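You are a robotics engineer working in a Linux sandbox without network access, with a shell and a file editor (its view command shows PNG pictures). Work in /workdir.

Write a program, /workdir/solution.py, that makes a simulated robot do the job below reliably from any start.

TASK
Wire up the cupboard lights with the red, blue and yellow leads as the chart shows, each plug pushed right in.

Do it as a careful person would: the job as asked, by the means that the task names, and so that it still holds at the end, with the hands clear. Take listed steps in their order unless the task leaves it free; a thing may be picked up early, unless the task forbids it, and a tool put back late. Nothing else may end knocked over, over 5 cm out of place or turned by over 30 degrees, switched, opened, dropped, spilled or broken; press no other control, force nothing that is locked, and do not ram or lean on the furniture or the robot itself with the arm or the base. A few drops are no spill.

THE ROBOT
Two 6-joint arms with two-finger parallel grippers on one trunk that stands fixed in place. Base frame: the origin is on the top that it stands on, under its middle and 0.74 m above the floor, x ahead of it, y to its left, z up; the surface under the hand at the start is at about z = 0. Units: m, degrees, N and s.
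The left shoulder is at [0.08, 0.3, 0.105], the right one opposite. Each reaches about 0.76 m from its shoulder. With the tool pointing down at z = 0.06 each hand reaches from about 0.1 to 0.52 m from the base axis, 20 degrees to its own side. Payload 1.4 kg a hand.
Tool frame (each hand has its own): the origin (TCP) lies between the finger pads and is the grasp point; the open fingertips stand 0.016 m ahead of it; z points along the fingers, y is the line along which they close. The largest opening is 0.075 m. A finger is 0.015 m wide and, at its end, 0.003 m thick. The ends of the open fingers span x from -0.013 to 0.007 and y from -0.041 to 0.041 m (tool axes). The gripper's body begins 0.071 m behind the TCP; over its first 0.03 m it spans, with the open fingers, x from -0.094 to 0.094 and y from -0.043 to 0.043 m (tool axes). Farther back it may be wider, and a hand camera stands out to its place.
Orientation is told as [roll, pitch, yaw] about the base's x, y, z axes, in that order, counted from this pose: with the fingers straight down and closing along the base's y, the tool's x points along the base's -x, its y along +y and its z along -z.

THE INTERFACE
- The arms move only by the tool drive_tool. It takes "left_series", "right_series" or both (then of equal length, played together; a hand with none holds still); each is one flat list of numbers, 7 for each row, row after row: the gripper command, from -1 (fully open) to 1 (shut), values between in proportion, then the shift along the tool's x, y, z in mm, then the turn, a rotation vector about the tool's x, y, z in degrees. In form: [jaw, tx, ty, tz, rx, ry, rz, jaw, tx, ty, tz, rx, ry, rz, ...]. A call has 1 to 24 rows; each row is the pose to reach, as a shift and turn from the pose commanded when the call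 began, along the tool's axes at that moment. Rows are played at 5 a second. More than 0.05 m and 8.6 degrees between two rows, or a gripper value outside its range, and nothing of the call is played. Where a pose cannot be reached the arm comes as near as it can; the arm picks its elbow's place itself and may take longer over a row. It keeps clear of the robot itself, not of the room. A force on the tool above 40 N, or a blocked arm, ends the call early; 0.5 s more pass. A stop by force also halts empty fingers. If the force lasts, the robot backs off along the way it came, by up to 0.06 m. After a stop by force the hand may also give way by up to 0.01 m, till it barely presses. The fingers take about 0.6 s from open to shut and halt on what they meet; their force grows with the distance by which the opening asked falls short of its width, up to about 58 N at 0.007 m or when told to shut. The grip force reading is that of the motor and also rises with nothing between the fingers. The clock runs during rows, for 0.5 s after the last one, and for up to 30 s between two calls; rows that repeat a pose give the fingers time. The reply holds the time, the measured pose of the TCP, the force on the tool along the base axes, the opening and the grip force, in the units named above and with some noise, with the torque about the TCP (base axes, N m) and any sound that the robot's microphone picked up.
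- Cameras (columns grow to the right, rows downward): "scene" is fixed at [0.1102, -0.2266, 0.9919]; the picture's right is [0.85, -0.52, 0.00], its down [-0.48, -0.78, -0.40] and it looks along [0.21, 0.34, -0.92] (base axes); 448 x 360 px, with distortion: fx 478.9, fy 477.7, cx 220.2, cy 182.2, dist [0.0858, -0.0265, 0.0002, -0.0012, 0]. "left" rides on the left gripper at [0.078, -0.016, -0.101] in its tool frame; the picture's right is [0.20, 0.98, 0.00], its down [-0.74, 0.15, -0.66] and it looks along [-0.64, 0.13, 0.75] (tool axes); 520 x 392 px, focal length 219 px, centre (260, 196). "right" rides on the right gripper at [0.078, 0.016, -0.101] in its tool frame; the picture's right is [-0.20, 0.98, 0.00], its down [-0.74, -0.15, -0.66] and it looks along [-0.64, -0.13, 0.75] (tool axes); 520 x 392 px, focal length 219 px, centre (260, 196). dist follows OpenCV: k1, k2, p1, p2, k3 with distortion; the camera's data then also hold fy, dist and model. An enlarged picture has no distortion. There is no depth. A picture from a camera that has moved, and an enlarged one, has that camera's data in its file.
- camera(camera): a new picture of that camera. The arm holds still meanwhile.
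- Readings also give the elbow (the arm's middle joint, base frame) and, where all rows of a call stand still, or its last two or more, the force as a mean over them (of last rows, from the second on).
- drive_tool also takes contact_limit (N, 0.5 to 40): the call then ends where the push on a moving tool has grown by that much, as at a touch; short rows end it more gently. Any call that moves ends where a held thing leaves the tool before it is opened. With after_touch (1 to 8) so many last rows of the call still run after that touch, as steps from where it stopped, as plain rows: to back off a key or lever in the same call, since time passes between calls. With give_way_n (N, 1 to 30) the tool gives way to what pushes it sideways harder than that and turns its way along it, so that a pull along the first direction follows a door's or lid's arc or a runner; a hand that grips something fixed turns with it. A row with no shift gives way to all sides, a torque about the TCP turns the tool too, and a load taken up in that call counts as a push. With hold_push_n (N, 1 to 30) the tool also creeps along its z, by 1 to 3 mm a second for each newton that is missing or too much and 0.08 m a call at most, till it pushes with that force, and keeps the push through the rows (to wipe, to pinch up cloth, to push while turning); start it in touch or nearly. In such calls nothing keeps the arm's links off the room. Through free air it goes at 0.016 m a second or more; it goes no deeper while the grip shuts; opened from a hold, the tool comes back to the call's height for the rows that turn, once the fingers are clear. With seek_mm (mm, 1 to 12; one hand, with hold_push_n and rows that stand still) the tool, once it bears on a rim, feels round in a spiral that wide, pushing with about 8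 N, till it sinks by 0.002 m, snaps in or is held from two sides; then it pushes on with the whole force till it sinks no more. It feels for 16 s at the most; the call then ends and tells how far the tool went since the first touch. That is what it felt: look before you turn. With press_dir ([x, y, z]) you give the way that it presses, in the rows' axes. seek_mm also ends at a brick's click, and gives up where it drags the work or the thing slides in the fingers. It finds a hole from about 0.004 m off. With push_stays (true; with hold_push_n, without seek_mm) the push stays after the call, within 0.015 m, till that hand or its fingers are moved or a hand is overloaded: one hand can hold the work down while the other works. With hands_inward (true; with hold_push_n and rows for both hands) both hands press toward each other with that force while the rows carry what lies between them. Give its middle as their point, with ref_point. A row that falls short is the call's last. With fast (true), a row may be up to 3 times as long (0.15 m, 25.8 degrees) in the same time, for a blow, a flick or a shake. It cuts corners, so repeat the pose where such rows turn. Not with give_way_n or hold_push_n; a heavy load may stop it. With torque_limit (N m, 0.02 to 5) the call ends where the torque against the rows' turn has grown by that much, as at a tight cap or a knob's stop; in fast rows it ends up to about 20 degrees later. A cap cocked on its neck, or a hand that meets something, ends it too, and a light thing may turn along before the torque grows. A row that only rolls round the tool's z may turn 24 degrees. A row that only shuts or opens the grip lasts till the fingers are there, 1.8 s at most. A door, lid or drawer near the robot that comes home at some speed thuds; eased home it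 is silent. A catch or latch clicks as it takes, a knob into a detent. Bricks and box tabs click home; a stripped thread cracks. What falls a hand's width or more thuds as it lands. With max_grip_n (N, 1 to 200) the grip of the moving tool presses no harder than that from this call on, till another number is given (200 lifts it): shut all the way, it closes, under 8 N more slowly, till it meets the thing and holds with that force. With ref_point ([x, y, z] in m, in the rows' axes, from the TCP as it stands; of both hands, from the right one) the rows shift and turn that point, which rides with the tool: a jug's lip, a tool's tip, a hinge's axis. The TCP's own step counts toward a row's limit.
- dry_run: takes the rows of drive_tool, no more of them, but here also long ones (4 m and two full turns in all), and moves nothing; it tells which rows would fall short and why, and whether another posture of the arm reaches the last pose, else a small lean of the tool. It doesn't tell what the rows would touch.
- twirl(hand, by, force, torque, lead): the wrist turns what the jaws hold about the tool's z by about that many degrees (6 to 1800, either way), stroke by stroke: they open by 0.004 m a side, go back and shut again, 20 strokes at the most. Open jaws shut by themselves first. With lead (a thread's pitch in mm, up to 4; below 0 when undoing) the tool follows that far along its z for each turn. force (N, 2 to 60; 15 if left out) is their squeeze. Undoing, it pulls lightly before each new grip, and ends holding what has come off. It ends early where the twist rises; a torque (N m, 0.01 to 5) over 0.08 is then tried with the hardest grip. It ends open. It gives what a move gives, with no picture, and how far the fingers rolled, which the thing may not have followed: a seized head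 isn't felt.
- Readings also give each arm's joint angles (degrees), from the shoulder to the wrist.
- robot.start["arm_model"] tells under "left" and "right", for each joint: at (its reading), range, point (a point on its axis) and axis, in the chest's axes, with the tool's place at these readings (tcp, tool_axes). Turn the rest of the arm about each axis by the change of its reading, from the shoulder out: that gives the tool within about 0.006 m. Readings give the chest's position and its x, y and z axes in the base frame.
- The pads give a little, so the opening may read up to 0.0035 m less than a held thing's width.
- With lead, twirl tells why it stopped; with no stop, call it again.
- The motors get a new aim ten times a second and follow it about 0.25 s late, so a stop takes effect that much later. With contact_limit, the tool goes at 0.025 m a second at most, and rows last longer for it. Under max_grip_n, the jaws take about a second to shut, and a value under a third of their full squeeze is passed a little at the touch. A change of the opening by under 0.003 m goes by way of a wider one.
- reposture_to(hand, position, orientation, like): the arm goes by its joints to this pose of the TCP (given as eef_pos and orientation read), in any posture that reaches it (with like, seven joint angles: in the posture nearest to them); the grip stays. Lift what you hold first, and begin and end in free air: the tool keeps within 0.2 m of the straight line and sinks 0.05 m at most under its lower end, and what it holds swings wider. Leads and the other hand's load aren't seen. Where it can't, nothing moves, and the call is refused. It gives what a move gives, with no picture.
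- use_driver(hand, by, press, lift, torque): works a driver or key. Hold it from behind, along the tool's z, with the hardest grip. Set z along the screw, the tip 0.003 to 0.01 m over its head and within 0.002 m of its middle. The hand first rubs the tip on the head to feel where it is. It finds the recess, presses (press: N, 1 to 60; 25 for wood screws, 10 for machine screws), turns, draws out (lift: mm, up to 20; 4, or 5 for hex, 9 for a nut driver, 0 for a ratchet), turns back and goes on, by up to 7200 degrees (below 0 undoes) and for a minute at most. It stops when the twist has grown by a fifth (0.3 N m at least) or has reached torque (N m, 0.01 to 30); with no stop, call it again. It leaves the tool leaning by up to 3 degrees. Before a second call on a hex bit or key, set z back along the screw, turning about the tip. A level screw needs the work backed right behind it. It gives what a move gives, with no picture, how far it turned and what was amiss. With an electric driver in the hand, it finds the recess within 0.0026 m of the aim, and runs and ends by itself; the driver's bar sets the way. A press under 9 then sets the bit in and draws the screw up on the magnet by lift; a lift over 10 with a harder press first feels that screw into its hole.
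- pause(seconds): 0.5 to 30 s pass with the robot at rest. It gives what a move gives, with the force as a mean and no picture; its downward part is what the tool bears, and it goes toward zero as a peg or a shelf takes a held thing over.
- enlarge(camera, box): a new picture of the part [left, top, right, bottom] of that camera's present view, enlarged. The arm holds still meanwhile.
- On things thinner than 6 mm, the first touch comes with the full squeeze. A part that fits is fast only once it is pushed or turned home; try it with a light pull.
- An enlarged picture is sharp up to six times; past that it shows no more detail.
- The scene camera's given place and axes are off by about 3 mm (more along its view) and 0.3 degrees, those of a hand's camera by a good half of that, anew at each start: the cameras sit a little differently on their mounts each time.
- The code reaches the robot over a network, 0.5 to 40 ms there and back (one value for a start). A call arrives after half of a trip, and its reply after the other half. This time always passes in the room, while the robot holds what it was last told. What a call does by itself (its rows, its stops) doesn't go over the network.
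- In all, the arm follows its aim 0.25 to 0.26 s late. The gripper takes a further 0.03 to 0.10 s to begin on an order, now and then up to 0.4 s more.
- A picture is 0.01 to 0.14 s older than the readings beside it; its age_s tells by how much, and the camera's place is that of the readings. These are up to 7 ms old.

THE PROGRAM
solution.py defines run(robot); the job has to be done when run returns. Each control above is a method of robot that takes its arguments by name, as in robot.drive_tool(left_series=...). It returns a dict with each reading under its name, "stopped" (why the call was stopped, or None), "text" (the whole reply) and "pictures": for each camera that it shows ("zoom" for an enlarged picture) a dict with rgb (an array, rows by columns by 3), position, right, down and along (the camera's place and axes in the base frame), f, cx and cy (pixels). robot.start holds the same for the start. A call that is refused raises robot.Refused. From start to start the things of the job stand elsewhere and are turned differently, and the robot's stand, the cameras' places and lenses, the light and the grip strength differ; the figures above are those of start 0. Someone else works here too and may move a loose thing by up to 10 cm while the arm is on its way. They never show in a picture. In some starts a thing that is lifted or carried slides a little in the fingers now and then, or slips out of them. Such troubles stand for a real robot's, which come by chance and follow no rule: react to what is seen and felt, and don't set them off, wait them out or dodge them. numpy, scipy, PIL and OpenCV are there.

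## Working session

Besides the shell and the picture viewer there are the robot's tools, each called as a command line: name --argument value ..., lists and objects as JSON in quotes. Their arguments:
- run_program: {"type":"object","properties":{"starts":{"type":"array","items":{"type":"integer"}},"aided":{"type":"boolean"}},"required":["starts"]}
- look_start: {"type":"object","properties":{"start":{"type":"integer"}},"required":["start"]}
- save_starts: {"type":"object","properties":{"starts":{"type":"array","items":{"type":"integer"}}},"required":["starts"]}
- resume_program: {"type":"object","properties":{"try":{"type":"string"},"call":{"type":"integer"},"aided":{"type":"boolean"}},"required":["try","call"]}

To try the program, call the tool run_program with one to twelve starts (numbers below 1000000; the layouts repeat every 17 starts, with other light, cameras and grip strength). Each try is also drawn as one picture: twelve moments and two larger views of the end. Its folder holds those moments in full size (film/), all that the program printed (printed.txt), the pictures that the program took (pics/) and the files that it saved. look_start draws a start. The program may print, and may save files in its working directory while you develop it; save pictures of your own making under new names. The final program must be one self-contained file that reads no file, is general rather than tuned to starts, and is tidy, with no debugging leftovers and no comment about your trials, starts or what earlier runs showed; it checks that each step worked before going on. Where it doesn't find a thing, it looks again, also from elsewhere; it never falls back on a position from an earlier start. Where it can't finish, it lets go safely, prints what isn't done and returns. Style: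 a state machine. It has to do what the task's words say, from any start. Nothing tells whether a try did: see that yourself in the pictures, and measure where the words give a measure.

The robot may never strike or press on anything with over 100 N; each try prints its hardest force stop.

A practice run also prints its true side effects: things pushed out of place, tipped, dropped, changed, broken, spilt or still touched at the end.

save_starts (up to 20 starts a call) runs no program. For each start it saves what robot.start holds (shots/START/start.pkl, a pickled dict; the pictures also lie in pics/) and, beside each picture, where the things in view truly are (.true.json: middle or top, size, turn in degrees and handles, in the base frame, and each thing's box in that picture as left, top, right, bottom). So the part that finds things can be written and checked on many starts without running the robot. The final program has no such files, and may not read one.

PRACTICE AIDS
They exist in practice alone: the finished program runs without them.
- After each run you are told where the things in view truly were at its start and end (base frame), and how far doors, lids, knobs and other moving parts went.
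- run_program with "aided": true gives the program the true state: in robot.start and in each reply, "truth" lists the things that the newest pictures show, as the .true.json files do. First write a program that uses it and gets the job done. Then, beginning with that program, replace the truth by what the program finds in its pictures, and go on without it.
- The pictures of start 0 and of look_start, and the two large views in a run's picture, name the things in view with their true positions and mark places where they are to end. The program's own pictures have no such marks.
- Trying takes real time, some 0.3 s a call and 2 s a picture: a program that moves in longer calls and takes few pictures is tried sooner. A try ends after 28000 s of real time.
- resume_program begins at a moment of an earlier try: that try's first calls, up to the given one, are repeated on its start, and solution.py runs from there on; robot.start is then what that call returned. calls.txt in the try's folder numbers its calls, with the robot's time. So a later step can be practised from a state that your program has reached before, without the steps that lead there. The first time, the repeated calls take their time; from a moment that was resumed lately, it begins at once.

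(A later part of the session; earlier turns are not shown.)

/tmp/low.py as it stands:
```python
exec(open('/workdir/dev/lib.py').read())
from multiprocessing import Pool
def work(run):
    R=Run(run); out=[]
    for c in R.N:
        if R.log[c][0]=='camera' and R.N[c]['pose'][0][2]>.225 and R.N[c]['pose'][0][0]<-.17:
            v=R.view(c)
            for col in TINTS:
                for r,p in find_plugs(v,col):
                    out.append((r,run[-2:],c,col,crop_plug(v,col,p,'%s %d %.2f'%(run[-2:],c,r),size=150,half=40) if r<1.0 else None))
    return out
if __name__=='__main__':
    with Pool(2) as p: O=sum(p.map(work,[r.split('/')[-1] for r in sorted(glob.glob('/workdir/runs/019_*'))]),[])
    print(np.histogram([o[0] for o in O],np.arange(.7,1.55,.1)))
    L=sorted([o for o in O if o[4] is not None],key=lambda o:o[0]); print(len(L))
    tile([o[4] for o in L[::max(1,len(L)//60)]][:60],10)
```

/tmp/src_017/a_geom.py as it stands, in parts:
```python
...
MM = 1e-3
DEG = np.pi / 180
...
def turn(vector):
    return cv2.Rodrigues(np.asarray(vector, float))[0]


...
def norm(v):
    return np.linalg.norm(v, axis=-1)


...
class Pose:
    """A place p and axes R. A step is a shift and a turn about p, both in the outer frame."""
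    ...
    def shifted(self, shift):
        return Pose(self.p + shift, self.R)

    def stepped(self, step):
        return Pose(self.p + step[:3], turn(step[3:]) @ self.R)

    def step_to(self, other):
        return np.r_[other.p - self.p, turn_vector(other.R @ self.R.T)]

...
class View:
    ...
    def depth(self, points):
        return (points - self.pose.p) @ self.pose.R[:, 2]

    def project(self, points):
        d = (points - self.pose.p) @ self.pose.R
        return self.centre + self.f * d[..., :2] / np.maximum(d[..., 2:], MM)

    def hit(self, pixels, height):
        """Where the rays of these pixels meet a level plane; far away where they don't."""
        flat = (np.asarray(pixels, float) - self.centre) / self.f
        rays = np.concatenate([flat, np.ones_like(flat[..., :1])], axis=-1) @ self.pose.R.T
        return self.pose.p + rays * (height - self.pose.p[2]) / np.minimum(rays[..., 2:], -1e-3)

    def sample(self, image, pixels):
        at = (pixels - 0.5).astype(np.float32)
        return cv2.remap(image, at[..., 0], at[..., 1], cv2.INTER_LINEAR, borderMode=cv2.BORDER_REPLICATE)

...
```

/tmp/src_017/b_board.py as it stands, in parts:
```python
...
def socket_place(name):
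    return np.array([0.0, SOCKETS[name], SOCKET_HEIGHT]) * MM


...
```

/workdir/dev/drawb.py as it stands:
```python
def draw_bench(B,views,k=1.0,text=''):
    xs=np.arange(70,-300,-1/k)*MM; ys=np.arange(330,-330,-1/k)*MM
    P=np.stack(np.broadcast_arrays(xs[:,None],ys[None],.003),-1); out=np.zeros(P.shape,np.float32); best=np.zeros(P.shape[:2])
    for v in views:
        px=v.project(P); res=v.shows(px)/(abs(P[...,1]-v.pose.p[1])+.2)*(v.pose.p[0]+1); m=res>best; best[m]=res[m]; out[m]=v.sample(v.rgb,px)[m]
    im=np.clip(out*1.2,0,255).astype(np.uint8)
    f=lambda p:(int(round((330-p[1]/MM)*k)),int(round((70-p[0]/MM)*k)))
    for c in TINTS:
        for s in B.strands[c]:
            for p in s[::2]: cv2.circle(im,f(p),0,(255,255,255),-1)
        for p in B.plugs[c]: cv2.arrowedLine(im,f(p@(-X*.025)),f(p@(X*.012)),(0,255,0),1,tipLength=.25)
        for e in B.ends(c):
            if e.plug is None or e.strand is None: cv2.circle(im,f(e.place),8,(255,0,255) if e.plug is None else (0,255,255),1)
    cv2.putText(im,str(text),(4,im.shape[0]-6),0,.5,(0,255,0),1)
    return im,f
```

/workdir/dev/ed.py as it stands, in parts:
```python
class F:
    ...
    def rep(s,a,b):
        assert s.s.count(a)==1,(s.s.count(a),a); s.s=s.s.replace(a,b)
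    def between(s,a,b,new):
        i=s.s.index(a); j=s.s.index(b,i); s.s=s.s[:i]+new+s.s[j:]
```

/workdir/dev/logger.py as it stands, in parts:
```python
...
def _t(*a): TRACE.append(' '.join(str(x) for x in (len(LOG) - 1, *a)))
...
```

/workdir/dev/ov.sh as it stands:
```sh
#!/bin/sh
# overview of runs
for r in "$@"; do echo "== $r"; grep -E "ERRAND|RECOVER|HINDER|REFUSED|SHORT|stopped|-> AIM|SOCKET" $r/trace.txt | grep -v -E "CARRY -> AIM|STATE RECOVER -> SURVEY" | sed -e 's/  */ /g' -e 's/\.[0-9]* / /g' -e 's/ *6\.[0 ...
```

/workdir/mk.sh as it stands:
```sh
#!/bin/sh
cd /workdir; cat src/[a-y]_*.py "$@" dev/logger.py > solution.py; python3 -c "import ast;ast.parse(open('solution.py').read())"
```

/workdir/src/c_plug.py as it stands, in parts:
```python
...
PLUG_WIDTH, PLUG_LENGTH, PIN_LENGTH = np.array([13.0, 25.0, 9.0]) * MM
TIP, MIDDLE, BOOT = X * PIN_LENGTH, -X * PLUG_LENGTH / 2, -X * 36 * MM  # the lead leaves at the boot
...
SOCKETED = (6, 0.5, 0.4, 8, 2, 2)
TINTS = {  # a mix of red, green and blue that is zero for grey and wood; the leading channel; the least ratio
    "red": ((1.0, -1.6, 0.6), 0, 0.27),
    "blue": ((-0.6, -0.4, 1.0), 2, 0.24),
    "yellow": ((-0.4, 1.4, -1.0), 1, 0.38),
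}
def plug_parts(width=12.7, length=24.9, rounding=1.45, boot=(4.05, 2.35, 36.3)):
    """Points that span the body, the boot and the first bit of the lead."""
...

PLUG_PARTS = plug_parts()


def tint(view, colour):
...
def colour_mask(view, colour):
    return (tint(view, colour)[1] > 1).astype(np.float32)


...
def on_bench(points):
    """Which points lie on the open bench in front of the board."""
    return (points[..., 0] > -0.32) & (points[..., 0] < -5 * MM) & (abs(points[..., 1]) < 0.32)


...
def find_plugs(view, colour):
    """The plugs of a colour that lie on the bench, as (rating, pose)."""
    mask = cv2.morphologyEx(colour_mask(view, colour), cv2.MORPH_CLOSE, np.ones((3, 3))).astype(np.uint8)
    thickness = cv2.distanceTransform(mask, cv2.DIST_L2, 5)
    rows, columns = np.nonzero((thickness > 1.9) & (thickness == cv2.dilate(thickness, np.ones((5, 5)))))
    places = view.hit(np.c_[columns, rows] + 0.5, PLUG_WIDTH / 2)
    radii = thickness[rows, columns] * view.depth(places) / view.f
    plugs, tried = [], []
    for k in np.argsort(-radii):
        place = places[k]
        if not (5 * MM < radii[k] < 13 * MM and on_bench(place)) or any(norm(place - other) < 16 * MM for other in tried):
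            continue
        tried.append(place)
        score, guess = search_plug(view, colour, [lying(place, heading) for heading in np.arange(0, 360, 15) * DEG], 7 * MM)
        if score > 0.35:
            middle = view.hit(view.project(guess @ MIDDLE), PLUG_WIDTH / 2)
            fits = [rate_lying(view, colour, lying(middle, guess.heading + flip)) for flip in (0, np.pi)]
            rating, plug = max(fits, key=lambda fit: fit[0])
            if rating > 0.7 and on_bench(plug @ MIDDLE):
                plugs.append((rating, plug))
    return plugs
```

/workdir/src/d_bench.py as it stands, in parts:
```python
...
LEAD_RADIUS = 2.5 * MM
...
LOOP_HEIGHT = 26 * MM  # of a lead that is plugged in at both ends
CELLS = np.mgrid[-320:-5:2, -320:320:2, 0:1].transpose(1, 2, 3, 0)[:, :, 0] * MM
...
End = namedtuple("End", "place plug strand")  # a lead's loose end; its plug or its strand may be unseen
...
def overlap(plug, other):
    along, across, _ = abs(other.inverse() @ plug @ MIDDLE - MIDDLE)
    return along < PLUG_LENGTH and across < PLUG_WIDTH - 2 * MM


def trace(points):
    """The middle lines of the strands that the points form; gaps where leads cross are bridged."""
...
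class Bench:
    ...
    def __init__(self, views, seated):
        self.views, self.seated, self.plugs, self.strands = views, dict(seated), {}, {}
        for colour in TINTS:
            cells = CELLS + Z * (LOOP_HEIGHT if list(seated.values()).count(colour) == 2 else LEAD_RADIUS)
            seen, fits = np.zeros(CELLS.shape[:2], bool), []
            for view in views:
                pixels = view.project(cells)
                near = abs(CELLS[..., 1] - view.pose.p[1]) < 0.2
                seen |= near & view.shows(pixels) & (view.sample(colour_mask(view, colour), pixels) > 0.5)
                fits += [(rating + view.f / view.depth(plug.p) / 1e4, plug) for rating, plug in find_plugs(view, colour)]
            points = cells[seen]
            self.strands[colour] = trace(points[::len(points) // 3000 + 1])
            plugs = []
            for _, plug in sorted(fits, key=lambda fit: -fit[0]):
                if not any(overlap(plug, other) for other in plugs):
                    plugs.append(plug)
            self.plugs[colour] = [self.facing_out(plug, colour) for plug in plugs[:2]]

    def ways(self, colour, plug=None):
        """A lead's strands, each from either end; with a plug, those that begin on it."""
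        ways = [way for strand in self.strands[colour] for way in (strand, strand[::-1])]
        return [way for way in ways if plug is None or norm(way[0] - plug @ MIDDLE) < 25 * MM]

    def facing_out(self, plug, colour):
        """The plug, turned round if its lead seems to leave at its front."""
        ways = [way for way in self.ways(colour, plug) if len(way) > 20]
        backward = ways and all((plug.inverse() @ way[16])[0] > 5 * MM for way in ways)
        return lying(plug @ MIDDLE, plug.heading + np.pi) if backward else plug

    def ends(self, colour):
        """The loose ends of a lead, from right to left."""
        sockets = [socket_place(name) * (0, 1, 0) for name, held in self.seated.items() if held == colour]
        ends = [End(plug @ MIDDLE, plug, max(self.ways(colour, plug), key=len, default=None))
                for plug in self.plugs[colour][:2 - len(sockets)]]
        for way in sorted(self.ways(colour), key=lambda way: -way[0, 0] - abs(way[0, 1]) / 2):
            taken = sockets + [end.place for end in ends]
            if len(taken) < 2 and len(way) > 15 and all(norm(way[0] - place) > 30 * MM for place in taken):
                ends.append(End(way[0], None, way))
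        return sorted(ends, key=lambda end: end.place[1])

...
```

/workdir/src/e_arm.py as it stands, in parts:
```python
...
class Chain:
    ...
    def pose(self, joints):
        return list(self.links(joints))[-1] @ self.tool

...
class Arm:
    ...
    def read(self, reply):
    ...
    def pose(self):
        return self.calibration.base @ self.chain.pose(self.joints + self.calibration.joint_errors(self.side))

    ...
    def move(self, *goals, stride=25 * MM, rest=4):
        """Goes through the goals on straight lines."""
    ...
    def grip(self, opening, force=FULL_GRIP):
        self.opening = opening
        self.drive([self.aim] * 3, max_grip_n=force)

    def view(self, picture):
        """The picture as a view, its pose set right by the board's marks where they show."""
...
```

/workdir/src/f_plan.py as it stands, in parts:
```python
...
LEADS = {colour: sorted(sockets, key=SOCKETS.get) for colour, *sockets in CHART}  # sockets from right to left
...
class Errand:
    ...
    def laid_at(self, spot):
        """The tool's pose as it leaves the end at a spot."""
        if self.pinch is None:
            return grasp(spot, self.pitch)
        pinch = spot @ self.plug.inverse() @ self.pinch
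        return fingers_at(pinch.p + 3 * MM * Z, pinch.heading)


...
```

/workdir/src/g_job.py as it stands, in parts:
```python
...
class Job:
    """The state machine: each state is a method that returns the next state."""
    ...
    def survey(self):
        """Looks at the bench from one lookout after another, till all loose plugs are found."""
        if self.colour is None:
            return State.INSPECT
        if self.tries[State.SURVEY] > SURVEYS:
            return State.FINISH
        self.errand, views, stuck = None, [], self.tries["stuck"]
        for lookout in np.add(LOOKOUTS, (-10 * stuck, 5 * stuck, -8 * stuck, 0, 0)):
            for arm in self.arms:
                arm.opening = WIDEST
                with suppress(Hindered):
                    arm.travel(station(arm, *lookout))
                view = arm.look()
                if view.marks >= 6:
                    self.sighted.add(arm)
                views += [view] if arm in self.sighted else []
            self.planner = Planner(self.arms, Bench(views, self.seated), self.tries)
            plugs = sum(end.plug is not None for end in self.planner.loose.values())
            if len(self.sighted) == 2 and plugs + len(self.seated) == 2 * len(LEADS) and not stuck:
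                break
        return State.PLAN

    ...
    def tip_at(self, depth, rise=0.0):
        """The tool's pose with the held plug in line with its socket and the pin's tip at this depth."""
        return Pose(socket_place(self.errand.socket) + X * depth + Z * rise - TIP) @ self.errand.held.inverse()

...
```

View /workdir/v/a.png

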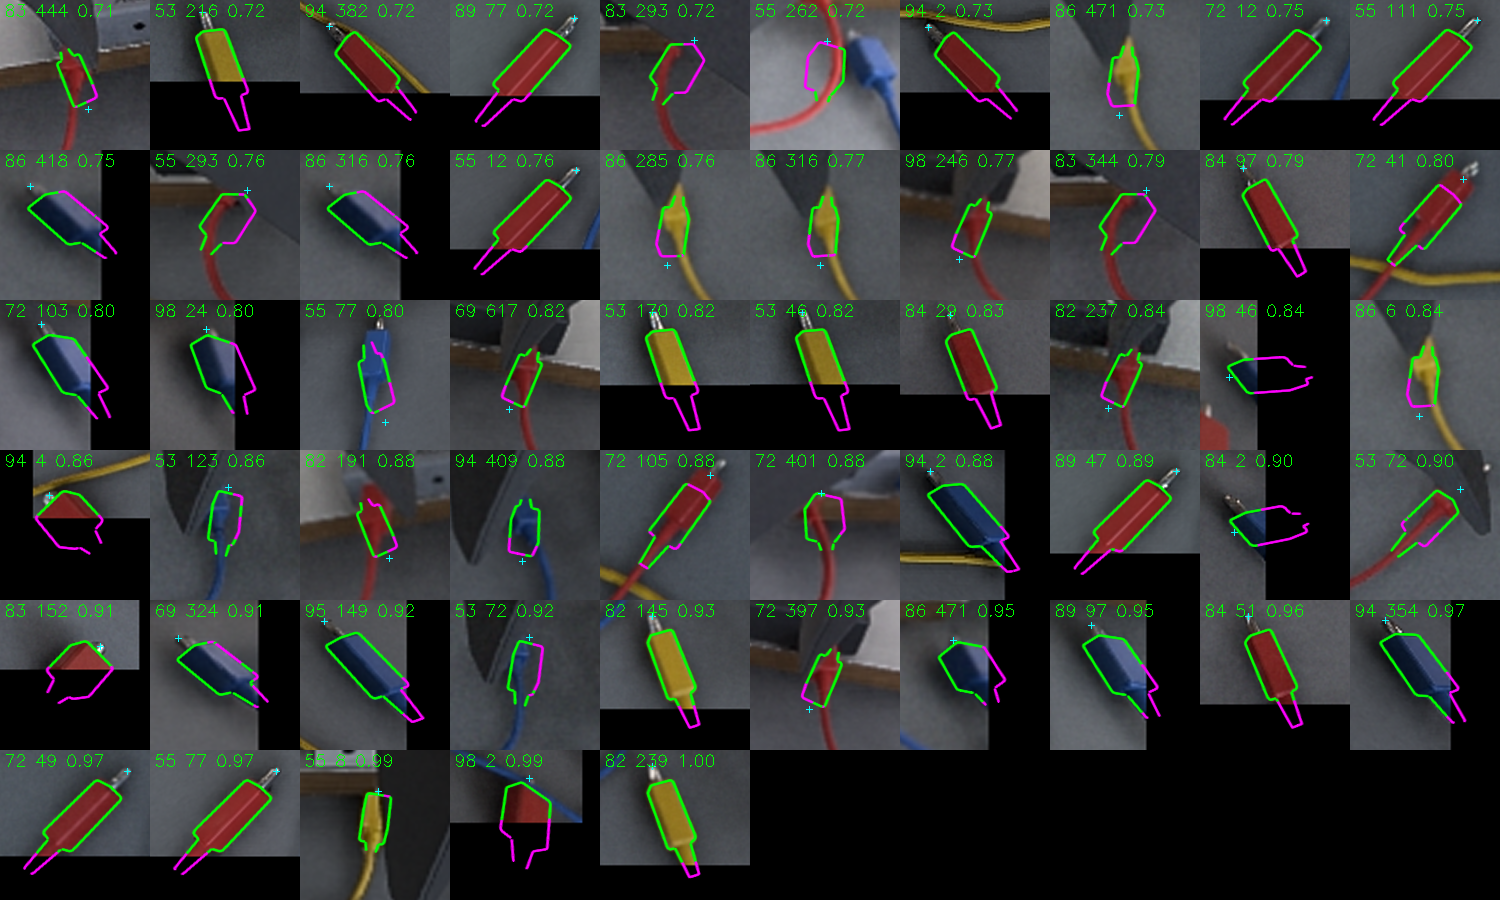

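```bash
cd /workdir && python3 - <<'E'
exec(open('/workdir/dev/ed.py').read())
with F('src/c_plug.py') as f:
    f.rep('''            if rating > 0.7 and on_bench(plug @ MIDDLE):
''','''            filled = view.sample(colour_mask(view, colour), view.project(plug @ BODY)).mean()
            if rating > 0.7 and filled > 0.8 and on_bench(plug @ MIDDLE):
''')
    f.rep('''PLUG_PARTS = plug_parts()
''','''PLUG_PARTS = plug_parts()
BODY = np.mgrid[-22:-2:2, -4:5:2, 0:1].transpose(1, 2, 3, 0)[:, :, 0] * MM  # points inside it
''')
with F('src/d_bench.py') as f:
    f.rep('''        self.views, self.seated, self.plugs, self.strands = views, dict(seated), {}, {}
        for colour in TINTS:
            cells = CELLS + Z * (LOOP_HEIGHT if list(seated.values()).count(colour) == 2 else LEAD_RADIUS)
''','''        self.views, self.seated, self.plugs, self.strands = views, dict(seated), {}, {}
        self.certain = 0  # how many of the loose plugs were seen whole and clearly
        for colour in TINTS:
            taken = [socket_place(name) + MIDDLE for name, held in seated.items() if held == colour]
            cells = CELLS + Z * (LOOP_HEIGHT if len(taken) == 2 else LEAD_RADIUS)
''')
    f.between('''                fits += [(rating''','''    def ways(''','''                behind_seated = [view.hit(view.project(place), PLUG_WIDTH / 2) for place in taken]
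                fits += [(rating, view.f / view.depth(plug.p), plug) for rating, plug in find_plugs(view, colour)
                         if all(norm(plug @ MIDDLE - place) > 25 * MM for place in behind_seated)]
            points = cells[seen]
            self.strands[colour] = trace(points[::len(points) // 3000 + 1])
            plugs = []
            for rating, _, plug in sorted(fits, key=lambda fit: -fit[0] - fit[1] / 1e4):
                if len(plugs) + len(taken) < 2 and not any(overlap(plug, other) for other in plugs):
                    plugs.append(plug)
                    self.certain += rating > 1
            self.plugs[colour] = [self.facing_out(plug, colour) for plug in plugs]

''')
    f.rep('''        ends = [End(plug @ MIDDLE, plug, max(self.ways(colour, plug), key=len, default=None))
                for plug in self.plugs[colour][:2 - len(sockets)]]
''','''        ends = [End(plug @ MIDDLE, plug, max(self.ways(colour, plug), key=len, default=None)) for plug in self.plugs[colour]]
''')
with F('src/g_job.py') as f:
    f.rep('''            plugs = sum(end.plug is not None for end in self.planner.loose.values())
            if len(self.sighted) == 2 and plugs + len(self.seated) == 2 * len(LEADS) and not stuck:
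''','''            if len(self.sighted) == 2 and self.planner.bench.certain + len(self.seated) == 2 * len(LEADS) and not stuck:
''')
E
python3 /tmp/low.py
```

```text
(array([ 14,  14,  16,  16,  25, 129,  89, 469]), array([0.7, 0.8, 0.9, 1. , 1.1, 1.2, 1.3, 1.4, 1.5]))
44
```

View /workdir/v/a.png

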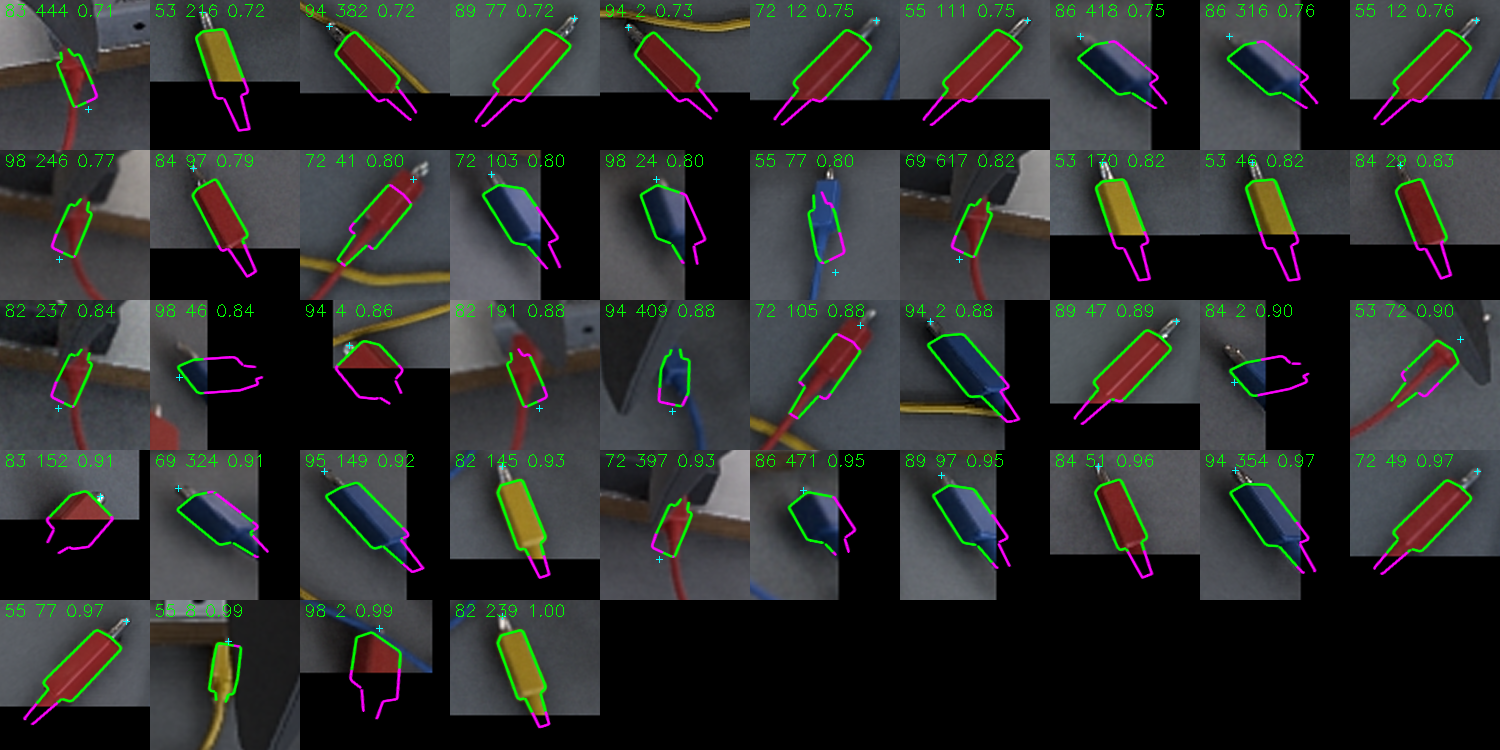

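```bash
cd /workdir && python3 - <<'E'
exec(open('/workdir/dev/ed.py').read())
with F('src/c_plug.py') as f:
    f.rep("if rating > 0.7 and filled > 0.8 and on_bench(plug @ MIDDLE):","if rating > (0.7 if filled > 0.8 else CLEAR) and on_bench(plug @ MIDDLE):")
    f.rep("TINTS = {  #","CLEAR = 1.0  # the rating of a lying plug that is seen whole\nTINTS = {  #")
with F('src/d_bench.py') as f:
    f.rep("self.certain += rating > 1\n","self.certain += rating > CLEAR\n")
E
sed -e "s/if r<1.0 else None/if 1.0<r and (r<1.12 or v.sample(colour_mask(v,col),v.project(p@BODY)).mean()<.8) else None/" /tmp/low.py > /tmp/low2.py; python3 /tmp/low2.py
```

```text
(array([ 14,  14,  16,  17,  27, 132,  89, 469]), array([0.7, 0.8, 0.9, 1. , 1.1, 1.2, 1.3, 1.4, 1.5]))
25
```

View /workdir/v/a.png

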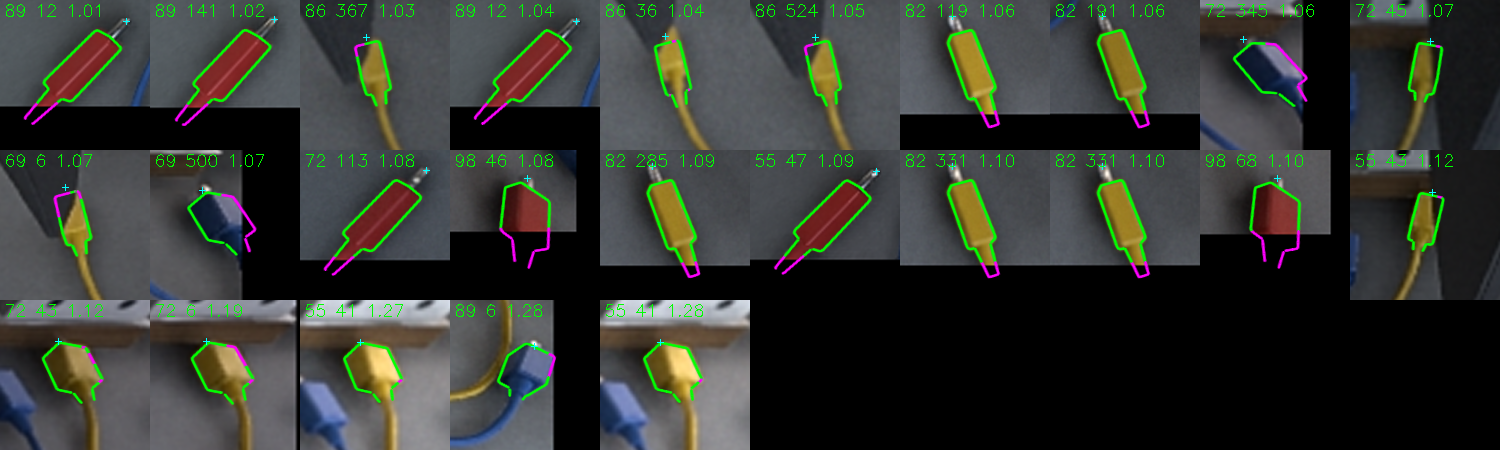

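```bash
cd /workdir && cat > dev/faults.py <<'E'


_rng = []
def _chance(job, p):
    if not _rng: _rng.append(np.random.default_rng(int(job.robot.start['pictures']['left']['rgb'].sum())))
    return _rng[0].random() < p
def _drop(job, what):
    arm = job.errand.arm; _t('  ERRAND FAULT drop', what); job.tries['drops'] += 1
    arm.grip(22 * MM); arm.grip(0); raise Hindered
_carry, _aim, _take, _lay = Job.carry, Job.aim, Job.take_plug, Job.lay_plug
def _fcarry(job):
    e, arm = job.errand, job.errand.arm
    if _chance(job, .25) and job.tries['drops'] < 3:
        up = arm.pose.shifted(Z * 35 * MM); goal = job.tip_at(-32 * MM, 15 * MM)
        arm.move(up, up.stepped(up.step_to(goal) * _rng[0].uniform(.2, 1)), stride=14 * MM); _drop(job, 'carry')
    return _carry(job)
def _faim(job):
    e = job.errand
    if _chance(job, .15) and job.tries['drops'] < 3:
        e.arm.move(job.tip_at(-_rng[0].uniform(3, 20) * MM)); _drop(job, 'aim')
    if _chance(job, .3):
        s = _rng[0].uniform(-1, 1, 6) * np.array([3 * MM, 0, 3 * MM, 0, 8 * DEG, 2 * DEG]); _t('  ERRAND FAULT slide', s[:3] / MM, s[3:] / DEG)
        e.held = e.held @ Pose(-X * 17 * MM + s[:3], turn(s[3:])) @ Pose(X * 17 * MM)
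    return _aim(job)
def _ftake(job):
    e = job.errand
    if _chance(job, .1):
        d = _rng[0].uniform(8, 40) * MM * _rng[0].choice([-1, 1]); _t('  ERRAND FAULT moved', d / MM); e.plug = e.plug.shifted(Y * d)
    return _take(job)
def _flay(job):
    e, arm = job.errand, job.errand.arm
    if _chance(job, .15) and job.tries['drops'] < 3 and e.held:
        up = arm.pose.shifted(Z * 43 * MM); goal = e.laid_at(e.spot).shifted(Z * 43 * MM)
        arm.move(up, up.stepped(up.step_to(goal) * _rng[0].uniform(.2, 1)), stride=14 * MM); _drop(job, 'lay')
    return _lay(job)
Job.carry, Job.aim, Job.take_plug, Job.lay_plug = _fcarry, _faim, _ftake, _flay
E
./mk.sh dev/faults.py
```

```text
(no output)
```

run_program --starts '[102,103,105,106,107,111,112,115]' --aided true

```text
start 102: the program ran to its end; ended at 472 s after 478 calls; force stops 0; side effects: none; picture: runs/020_start102/film.png
truly, at the start (base frame, m): red link lead middle [0.28, 0.033, 0.003]; red plug middle [0.332, 0.148, 0.007], turned -128.0 degrees; red plug middle [0.347, -0.076, 0.007], turned 162.0 degrees; blue link lead middle [0.248, -0.019, 0.005]; blue plug middle [0.319, 0.006, 0.007], turned 162.0 degrees; blue plug middle [0.28, -0.089, 0.007], turned 50.0 degrees; yellow link lead middle [0.2, 0.052, 0.002]; yellow plug middle [0.249, 0.312, 0.007], turned -137.0 degrees; yellow plug middle [0.333, -0.174, 0.007], turned 161.0 degrees; steel face plate middle [0.472, -0.297, 0.04], turned -92.0 degrees; orange cross screwdriver middle [0.341, 0.395, 0.093], turned 0.0 degrees; grid frame middle [0.297, -0.297, 0.04], turned -88.0 degrees; brown fuse carrier middle [0.457, -0.421, 0.016], turned -90.0 degrees; red fuse carrier middle [0.457, -0.465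, 0.016], turned -90.0 degrees; brown fuse carrier middle [0.513, -0.465, 0.016], turned -90.0 degrees; white fuse module middle [0.302, -0.528, 0.018], turned -85.0 degrees
truly, at the end (base frame, m): red link lead middle [0.292, 0.067, 0.024]; red plug middle [0.362, 0.151, 0.032], turned -150.0 degrees; red plug middle [0.362, -0.017, 0.031], turned 121.0 degrees; blue link lead middle [0.302, -0.107, 0.027]; blue plug middle [0.362, -0.081, 0.031], turned 80.0 degrees; blue plug middle [0.361, -0.135, 0.032], turned 158.0 degrees; yellow link lead middle [0.255, 0.062, 0.01]; yellow plug middle [0.362, 0.298, 0.031], turned -39.0 degrees; yellow plug middle [0.361, -0.171, 0.032], turned 133.0 degrees; orange cross screwdriver middle [0.341, 0.395, 0.093], turned 0.0 degrees; grid frame middle [0.297, -0.297, 0.04], turned -88.0 degrees; hinge screw middle [0.28, 0.395, 0.018], turned 0.0 degrees; steel face plate middle [0.472, -0.297, 0.04], turned -92.0 degrees; brown fuse carrier middle [0.457, -0.421, 0.016], turned -90.0 degrees; red fuse carrier middle [0.513, -0.421, 0.016], turned -90.0 degrees; red fuse carrier middle [0.457, -0.465, 0.016], turned -90.0 degrees
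All six plugs are pushed right in.

start 103: the program ran to its end; ended at 523 s after 711 calls; force stops 0; side effects: none; picture: runs/020_start103/film.png
truly, at the start (base frame, m): red link lead middle [0.24, 0.025, 0.006]; blue link lead middle [0.248, -0.089, 0.005]; blue plug middle [0.301, -0.037, 0.007], turned -173.0 degrees; yellow link lead middle [0.25, 0.011, 0.002]; yellow plug middle [0.284, 0.274, 0.007], turned -114.0 degrees; yellow plug middle [0.396, -0.206, 0.007], turned 143.0 degrees; steel face plate middle [0.472, -0.297, 0.04], turned -92.0 degrees; orange cross screwdriver middle [0.341, 0.395, 0.093], turned 0.0 degrees; grid frame middle [0.297, -0.297, 0.04], turned -88.0 degrees; brown fuse carrier middle [0.457, -0.421, 0.016], turned -90.0 degrees; red fuse carrier middle [0.457, -0.465, 0.016], turned -90.0 degrees; brown fuse carrier middle [0.513, -0.465, 0.016], turned -90.0 degrees; white fuse module middle [0.302, -0.528, 0.018], turned -85.0 degrees; blue switch module middle [0.225, -0.528, 0.02], turned -94.0 degrees; appliance switch leaflet middle [0.664, -0.5, 0.133], turned -90.0 degrees; wiring chart middle [0.629, 0.039, 0.133], turned -81.0 degrees
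truly, at the end (base frame, m): red link lead middle [0.292, 0.066, 0.023]; red plug middle [0.362, 0.151, 0.031], turned -123.0 degrees; red plug middle [0.362, -0.017, 0.031], turned 100.0 degrees; blue link lead middle [0.302, -0.107, 0.027]; blue plug middle [0.362, -0.081, 0.031], turned 120.0 degrees; blue plug middle [0.362, -0.135, 0.031], turned 113.0 degrees; yellow link lead middle [0.255, 0.061, 0.011]; yellow plug middle [0.362, 0.298, 0.032], turned -141.0 degrees; yellow plug middle [0.362, -0.171, 0.032], turned 138.0 degrees; orange cross screwdriver middle [0.341, 0.395, 0.093], turned 0.0 degrees; grid frame middle [0.297, -0.297, 0.04], turned -88.0 degrees; hinge screw middle [0.28, 0.395, 0.018], turned 0.0 degrees; steel face plate middle [0.472, -0.297, 0.04], turned -92.0 degrees; brown fuse carrier middle [0.457, -0.421, 0.016], turned -90.0 degrees; red fuse carrier middle [0.513, -0.421, 0.016], turned -90.0 degrees; red fuse carrier middle [0.457, -0.465, 0.016], turned -90.0 degrees
All six plugs are pushed right in.

start 105: the program ran to its end; ended at 512 s after 506 calls; force stops 0; side effects: none; picture: runs/020_start105/film.png
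truly, at the start (base frame, m): red link lead middle [0.207, 0.022, 0.003]; red plug middle [0.246, 0.142, 0.007], turned -148.0 degrees; red plug middle [0.285, -0.079, 0.007], turned 147.0 degrees; blue link lead middle [0.269, 0.006, 0.003]; blue plug middle [0.313, 0.067, 0.007], turned -130.0 degrees; blue plug middle [0.335, -0.034, 0.007], turned 150.0 degrees; yellow link lead middle [0.194, 0.085, 0.002]; yellow plug middle [0.32, 0.318, 0.007], turned -149.0 degrees; yellow plug middle [0.253, -0.171, 0.007], turned 137.0 degrees; steel face plate middle [0.472, -0.297, 0.04], turned -92.0 degrees; orange cross screwdriver middle [0.341, 0.395, 0.093], turned 0.0 degrees; grid frame middle [0.297, -0.297, 0.04], turned -88.0 degrees; brown fuse carrier middle [0.457, -0.421, 0.016], turned -90.0 degrees; red fuse carrier middle [0.457, -0.465, 0.016], turned -90.0 degrees; brown fuse carrier middle [0.513, -0.465, 0.016], turned -90.0 degrees; white fuse module middle [0.302, -0.528, 0.018], turned -85.0 degrees
truly, at the end (base frame, m): red link lead middle [0.292, 0.067, 0.025]; red plug middle [0.361, 0.151, 0.032], turned -162.0 degrees; red plug middle [0.362, -0.017, 0.031], turned 129.0 degrees; blue link lead middle [0.302, -0.107, 0.028]; blue plug middle [0.362, -0.081, 0.031], turned 171.0 degrees; blue plug middle [0.362, -0.135, 0.032], turned 165.0 degrees; yellow link lead middle [0.256, 0.065, 0.011]; yellow plug middle [0.361, 0.298, 0.032], turned -155.0 degrees; yellow plug middle [0.362, -0.171, 0.031], turned 110.0 degrees; orange cross screwdriver middle [0.341, 0.395, 0.093], turned 0.0 degrees; grid frame middle [0.297, -0.297, 0.04], turned -88.0 degrees; hinge screw middle [0.28, 0.395, 0.018], turned 0.0 degrees; steel face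 plate middle [0.472, -0.297, 0.04], turned -92.0 degrees; brown fuse carrier middle [0.457, -0.421, 0.016], turned -90.0 degrees; red fuse carrier middle [0.513, -0.421, 0.016], turned -90.0 degrees; red fuse carrier middle [0.457, -0.465, 0.016], turned -90.0 degrees
All six plugs are pushed right in.

start 106: the program ran to its end; ended at 720 s after 714 calls; force stops 0; side effects: none; picture: runs/020_start106/film.png
truly, at the start (base frame, m): red link lead middle [0.26, 0.144, 0.003]; red plug middle [0.344, 0.238, 0.007], turned -173.0 degrees; red plug middle [0.291, 0.02, 0.007], turned 140.0 degrees; blue link lead middle [0.257, -0.044, 0.005]; blue plug middle [0.331, -0.039, 0.007], turned 157.0 degrees; blue plug middle [0.271, -0.119, 0.007], turned 88.0 degrees; yellow link lead middle [0.298, 0.111, 0.002]; yellow plug middle [0.436, 0.337, 0.007], turned -148.0 degrees; yellow plug middle [0.347, -0.148, 0.007], turned -122.0 degrees; steel face plate middle [0.472, -0.297, 0.04], turned -92.0 degrees; orange cross screwdriver middle [0.341, 0.395, 0.093], turned 0.0 degrees; grid frame middle [0.297, -0.297, 0.04], turned -88.0 degrees; brown fuse carrier middle [0.457, -0.421, 0.016], turned -90.0 degrees; red fuse carrier middle [0.457, -0.465, 0.016], turned -90.0 degrees; brown fuse carrier middle [0.513, -0.465, 0.016], turned -90.0 degrees; wiring chart middle [0.605, 0.13, 0.133], turned -89.0 degrees
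truly, at the end (base frame, m): red link lead middle [0.292, 0.066, 0.024]; red plug middle [0.362, 0.151, 0.032], turned -125.0 degrees; red plug middle [0.362, -0.017, 0.031], turned 132.0 degrees; blue link lead middle [0.302, -0.107, 0.028]; blue plug middle [0.362, -0.081, 0.031], turned 158.0 degrees; blue plug middle [0.362, -0.135, 0.032], turned 167.0 degrees; yellow link lead middle [0.265, 0.075, 0.01]; yellow plug middle [0.361, 0.298, 0.032], turned 173.0 degrees; yellow plug middle [0.362, -0.171, 0.031], turned 137.0 degrees; orange cross screwdriver middle [0.341, 0.395, 0.093], turned 0.0 degrees; grid frame middle [0.297, -0.297, 0.04], turned -88.0 degrees; hinge screw middle [0.28, 0.395, 0.018], turned 0.0 degrees; steel face plate middle [0.472, -0.297, 0.04], turned -92.0 degrees; brown fuse carrier middle [0.457, -0.421, 0.016], turned -90.0 degrees; red fuse carrier middle [0.513, -0.421, 0.016], turned -90.0 degrees; red fuse carrier middle [0.457, -0.465, 0.016], turned -90.0 degrees
All six plugs are pushed right in.

start 107: the program ran to its end; ended at 577 s after 565 calls; force stops 0; side effects: none; picture: runs/020_start107/film.png
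truly, at the start (base frame, m): red link lead middle [0.201, 0.147, 0.003]; red plug middle [0.281, 0.244, 0.007], turned -151.0 degrees; red plug middle [0.238, 0.024, 0.007], turned 135.0 degrees; blue link lead middle [0.265, 0.072, 0.003]; blue plug middle [0.331, 0.107, 0.007], turned -160.0 degrees; blue plug middle [0.307, 0.007, 0.007], turned 128.0 degrees; yellow link lead middle [0.19, 0.059, 0.002]; yellow plug middle [0.243, 0.319, 0.007], turned -138.0 degrees; yellow plug middle [0.32, -0.169, 0.007], turned 161.0 degrees; steel face plate middle [0.472, -0.297, 0.04], turned -92.0 degrees; orange cross screwdriver middle [0.341, 0.395, 0.093], turned 0.0 degrees; grid frame middle [0.297, -0.297, 0.04], turned -88.0 degrees; brown fuse carrier middle [0.457, -0.421, 0.016], turned -90.0 degrees; red fuse carrier middle [0.457, -0.465, 0.016], turned -90.0 degrees; brown fuse carrier middle [0.513, -0.465, 0.016], turned -90.0 degrees; appliance switch leaflet middle [0.664, -0.5, 0.133], turned -90.0 degrees
truly, at the end (base frame, m): red link lead middle [0.292, 0.066, 0.024]; red plug middle [0.362, 0.151, 0.031], turned -131.0 degrees; red plug middle [0.362, -0.017, 0.031], turned 128.0 degrees; blue link lead middle [0.301, -0.107, 0.029]; blue plug middle [0.361, -0.081, 0.032], turned 135.0 degrees; blue plug middle [0.361, -0.135, 0.032], turned 148.0 degrees; yellow link lead middle [0.254, 0.062, 0.01]; yellow plug middle [0.362, 0.298, 0.031], turned -104.0 degrees; yellow plug middle [0.362, -0.171, 0.032], turned 122.0 degrees; orange cross screwdriver middle [0.341, 0.395, 0.093], turned 0.0 degrees; hinge screw middle [0.28, 0.395, 0.018], turned 0.0 degrees; grid frame middle [0.297, -0.297, 0.04], turned -88.0 degrees; steel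 face plate middle [0.472, -0.297, 0.04], turned -92.0 degrees; brown fuse carrier middle [0.457, -0.421, 0.016], turned -90.0 degrees; red fuse carrier middle [0.513, -0.421, 0.016], turned -90.0 degrees; red fuse carrier middle [0.457, -0.465, 0.016], turned -90.0 degrees
All six plugs are pushed right in.

start 111: the program ran to its end; ended at 621 s after 896 calls; force stops 0; side effects: none; picture: runs/020_start111/film.png
truly, at the start (base frame, m): red link lead middle [0.239, -0.017, 0.004]; red plug middle [0.233, 0.108, 0.007], turned -42.0 degrees; red plug middle [0.35, -0.084, 0.007], turned -176.0 degrees; blue link lead middle [0.253, -0.083, 0.005]; blue plug middle [0.3, -0.024, 0.007], turned -165.0 degrees; blue plug middle [0.317, -0.126, 0.007], turned 93.0 degrees; yellow link lead middle [0.288, -0.003, 0.002]; yellow plug middle [0.348, 0.255, 0.007], turned -129.0 degrees; yellow plug middle [0.413, -0.234, 0.007], turned 150.0 degrees; steel face plate middle [0.472, -0.297, 0.04], turned -92.0 degrees; orange cross screwdriver middle [0.341, 0.395, 0.093], turned 0.0 degrees; grid frame middle [0.297, -0.297, 0.04], turned -88.0 degrees; brown fuse carrier middle [0.457, -0.421, 0.016], turned -90.0 degrees; red fuse carrier middle [0.457, -0.465, 0.016], turned -90.0 degrees; brown fuse carrier middle [0.513, -0.465, 0.016], turned -90.0 degrees; blue switch module middle [0.225, -0.528, 0.02], turned -94.0 degrees
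truly, at the end (base frame, m): red link lead middle [0.292, 0.066, 0.025]; red plug middle [0.362, 0.151, 0.032], turned -134.0 degrees; red plug middle [0.361, -0.017, 0.032], turned 139.0 degrees; blue link lead middle [0.302, -0.107, 0.028]; blue plug middle [0.361, -0.081, 0.032], turned -154.0 degrees; blue plug middle [0.362, -0.135, 0.032], turned 160.0 degrees; yellow link lead middle [0.257, 0.059, 0.01]; yellow plug middle [0.362, 0.298, 0.031], turned -115.0 degrees; yellow plug middle [0.362, -0.171, 0.031], turned 103.0 degrees; orange cross screwdriver middle [0.341, 0.395, 0.093], turned 0.0 degrees; grid frame middle [0.297, -0.297, 0.04], turned -88.0 degrees; hinge screw middle [0.28, 0.395, 0.018], turned 0.0 degrees; steel face plate middle [0.472, -0.297, 0.04], turned -92.0 degrees; brown fuse carrier middle [0.457, -0.421, 0.016], turned -90.0 degrees; red fuse carrier middle [0.513, -0.421, 0.016], turned -90.0 degrees; red fuse carrier middle [0.457, -0.465, 0.016], turned -90.0 degrees
All six plugs are pushed right in.

start 112: the program ran to its end; ended at 609 s after 759 calls; force stops 0; side effects: none; picture: runs/020_start112/film.png
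truly, at the start (base frame, m): red link lead middle [0.156, 0.136, 0.003]; red plug middle [0.236, 0.233, 0.007], turned -9.0 degrees; red plug middle [0.193, 0.013, 0.007], turned 133.0 degrees; blue link lead middle [0.226, -0.013, 0.003]; blue plug middle [0.283, 0.036, 0.007], turned -14.0 degrees; blue plug middle [0.282, -0.067, 0.007], turned 65.0 degrees; yellow link lead middle [0.219, 0.042, 0.004]; yellow plug middle [0.274, 0.289, 0.007], turned -9.0 degrees; yellow plug middle [0.293, -0.204, 0.007], turned 16.0 degrees; steel face plate middle [0.422, -0.297, 0.04], turned -92.0 degrees; orange cross screwdriver middle [0.291, 0.395, 0.093], turned 0.0 degrees; brown fuse carrier middle [0.407, -0.421, 0.016], turned -90.0 degrees; grid frame middle [0.247, -0.297, 0.04], turned -88.0 degrees; red fuse carrier middle [0.463, -0.421, 0.016], turned -90.0 degrees; red fuse carrier middle [0.407, -0.465, 0.016], turned -90.0 degrees; wiring chart middle [0.567, 0.167, 0.133], turned -87.0 degrees
truly, at the end (base frame, m): red link lead middle [0.244, 0.07, 0.021]; red plug middle [0.312, 0.151, 0.031], turned -116.0 degrees; red plug middle [0.311, -0.017, 0.032], turned 169.0 degrees; blue link lead middle [0.252, -0.107, 0.024]; blue plug middle [0.312, -0.08, 0.031], turned -110.0 degrees; blue plug middle [0.312, -0.135, 0.031], turned 110.0 degrees; yellow link lead middle [0.253, 0.062, 0.02]; yellow plug middle [0.312, 0.298, 0.031], turned -123.0 degrees; yellow plug middle [0.312, -0.171, 0.031], turned 148.0 degrees; orange cross screwdriver middle [0.291, 0.395, 0.093], turned 0.0 degrees; grid frame middle [0.247, -0.297, 0.04], turned -88.0 degrees; hinge screw middle [0.23, 0.395, 0.018], turned 0.0 degrees; steel face plate middle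 [0.422, -0.297, 0.04], turned -92.0 degrees; brown fuse carrier middle [0.407, -0.421, 0.016], turned -90.0 degrees; red fuse carrier middle [0.463, -0.421, 0.016], turned -90.0 degrees; red fuse carrier middle [0.407, -0.465, 0.016], turned -90.0 degrees
All six plugs are pushed right in.

start 115: the program ran to its end; ended at 536 s after 560 calls; force stops 0; side effects: none; picture: runs/020_start115/film.png
truly, at the start (base frame, m): red link lead middle [0.197, 0.128, 0.003]; red plug middle [0.264, 0.235, 0.007], turned -163.0 degrees; blue link lead middle [0.275, 0.0, 0.007]; blue plug middle [0.333, 0.053, 0.007], turned 59.0 degrees; blue plug middle [0.323, -0.049, 0.007], turned 142.0 degrees; yellow link lead middle [0.242, 0.097, 0.002]; yellow plug middle [0.346, 0.341, 0.007], turned -140.0 degrees; yellow plug middle [0.324, -0.152, 0.007], turned 139.0 degrees; steel face plate middle [0.472, -0.297, 0.04], turned -92.0 degrees; orange cross screwdriver middle [0.341, 0.395, 0.093], turned 0.0 degrees; grid frame middle [0.297, -0.297, 0.04], turned -88.0 degrees; brown fuse carrier middle [0.457, -0.421, 0.016], turned -90.0 degrees; red fuse carrier middle [0.457, -0.465, 0.016], turned -90.0 degrees; brown fuse carrier middle [0.513, -0.465, 0.016], turned -90.0 degrees; wiring chart middle [0.606, 0.151, 0.133], turned -89.0 degrees; white fuse module middle [0.302, -0.528, 0.018], turned -85.0 degrees
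truly, at the end (base frame, m): red link lead middle [0.291, 0.066, 0.025]; red plug middle [0.361, 0.151, 0.032], turned -137.0 degrees; red plug middle [0.361, -0.017, 0.032], turned 151.0 degrees; blue link lead middle [0.306, -0.12, 0.032]; blue plug middle [0.362, -0.081, 0.031], turned -176.0 degrees; blue plug middle [0.362, -0.135, 0.032], turned 167.0 degrees; yellow link lead middle [0.256, 0.064, 0.01]; yellow plug middle [0.362, 0.298, 0.031], turned -108.0 degrees; yellow plug middle [0.362, -0.171, 0.031], turned 120.0 degrees; orange cross screwdriver middle [0.341, 0.395, 0.093], turned 0.0 degrees; grid frame middle [0.297, -0.297, 0.04], turned -88.0 degrees; hinge screw middle [0.28, 0.395, 0.018], turned 0.0 degrees; steel face plate middle [0.472, -0.297, 0.04], turned -92.0 degrees; brown fuse carrier middle [0.457, -0.421, 0.016], turned -90.0 degrees; red fuse carrier middle [0.457, -0.465, 0.016], turned -90.0 degrees; red fuse carrier middle [0.513, -0.421, 0.016], turned -90.0 degrees
All six plugs are pushed right in.
```

```bash
cd /workdir; for r in runs/020_*; do echo "$r: $(dev/ov.sh $r | grep -E 'FAULT|RECOVER|AIM -> AIM|SOCKET|stopped|SHORT|REFUSED' | sed -e 's/ERRAND FAULT //; s/STATE //; s/\[.*\]//' | cut -c1-60 | paste -sd';')"; done; dev/ov.sh runs/020_start112 | tail -22; python3 dev/sv.py 020_start112 3 280 800
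```

```text
runs/020_start102: 30 moved 39.71250899922774;33 TAKE_PLUG -> RECOVER;94 drop carry;160 drop carry;180 slide ;229 slide ;279 drop carry;345 slide 
runs/020_start103: 316 drop carry;445 drop carry;471 drop aim;496 slide ;547 slide ;601 slide ;648 slide ;673 drive l  gap 12 snap stopped in row 6 (left hand): the a
runs/020_start105: 150 drop carry;218 drop carry;238 drop carry;248 moved -12.098964329811146;251 TAKE_PLUG -> RECOVER;326 moved 31.29660060635408;329 TAKE_PLUG -> RECOVER;441 slide ;468 drive l  gap 12 snap stopped in row 6 (left hand): the a
runs/020_start106: 51 moved -24.939221893430805;54 TAKE_PLUG -> RECOVER;82 drop lay;132 moved 10.965329206207272;135 TAKE_PLUG -> RECOVER;193 drop lay;211 moved 23.009264624389704;214 TAKE_PLUG -> RECOVER;240 slide ;338 drop carry;422 slide ;520 moved -15.002285197406763;523 TAKE_PLUG -> RECOVER;549 slide ;629 slide ;650 drive l  gap 12 stopped in row 6 (left hand): the arm wa;659 LET_GO -> TAKE_IN_SOCKET;665 TAKE_IN_SOCKET -> PUSH
runs/020_start107: 13 moved -14.96491290369864;16 TAKE_PLUG -> RECOVER;85 moved 11.621166782075864;88 TAKE_PLUG -> RECOVER;103 moved 15.69600164030565;106 TAKE_PLUG -> RECOVER;180 slide ;228 drop aim;296 slide ;345 slide ;395 drop aim
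runs/020_start111: 386 drop lay;467 drop lay;511 moved 10.545925641621594;546 drop carry
runs/020_start112: 220 moved 35.46614652149796;223 TAKE_PLUG -> RECOVER;248 drop lay;275 drop lay;300 slide ;316 AIM -> AIM;460 moved 32.79755798375936;463 TAKE_PLUG -> RECOVER;485 drop carry;539 LET_GO -> TAKE_IN_SOCKET;545 TAKE_IN_SOCKET -> PUSH
runs/020_start115: 76 moved 23.41135478302381;79 TAKE_PLUG -> RECOVER;97 slide ;148 drop carry;306 drop carry;381 moved -25.437995024067124;384 TAKE_PLUG -> RECOVER
263 ERRAND blue switch OUT right plug [ -52 -105] h3 open 32 spot [ -48 -138] h0
275 ERRAND FAULT drop lay
277 STATE LAY_PLUG -> HINDERED
288 ERRAND red switch IN right plug [-140 -60] h-41 open 32 
300 ERRAND FAULT slide [1 0 1.5] [0 2 1.3]
316 STATE AIM -> AIM
364 ERRAND red driver OUT left plug [-70 155] h52 open 18 pitch 0 pinch [-110 97 0 ] h57 tail 70 spot [-32 96] h0
380 ERRAND red driver OUT left plug [-26 86] h-3 open 32 
443 ERRAND blue switch OUT right plug [ -55 -115] h-0 open 18 pitch 0 pinch [ -96 -114 0 ] h1 tail 41 spot [ -33 -139] h23
459 ERRAND blue switch OUT right plug [ -33 -146] h8 open 32 
460 ERRAND FAULT moved 32.79755798375936
463 STATE TAKE_PLUG -> RECOVER
470 ERRAND blue switch OUT right plug [ -33 -146] h8 open 32 
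485 ERRAND FAULT drop carry
487 STATE CARRY -> HINDERED
494 ERRAND blue switch OUT right plug [ -33 -140] h1 open 32 
539 STATE LET_GO -> TAKE_IN_SOCKET
545 STATE TAKE_IN_SOCKET -> PUSH
567 ERRAND blue light B IN right plug [ -28 -237] h-13 open 32 
623 ERRAND yellow light B LINK right plug [-141 -310] h-66 open 18 pitch 0 pinch [-164 -256 0 ] h95 tail 59 spot [ -56 -234] h0
640 ERRAND yellow light B LINK right plug [ -71 -259] h-9 open 21 
686 ERRAND yellow light A IN left plug [-45 215] h40 open 32 
```

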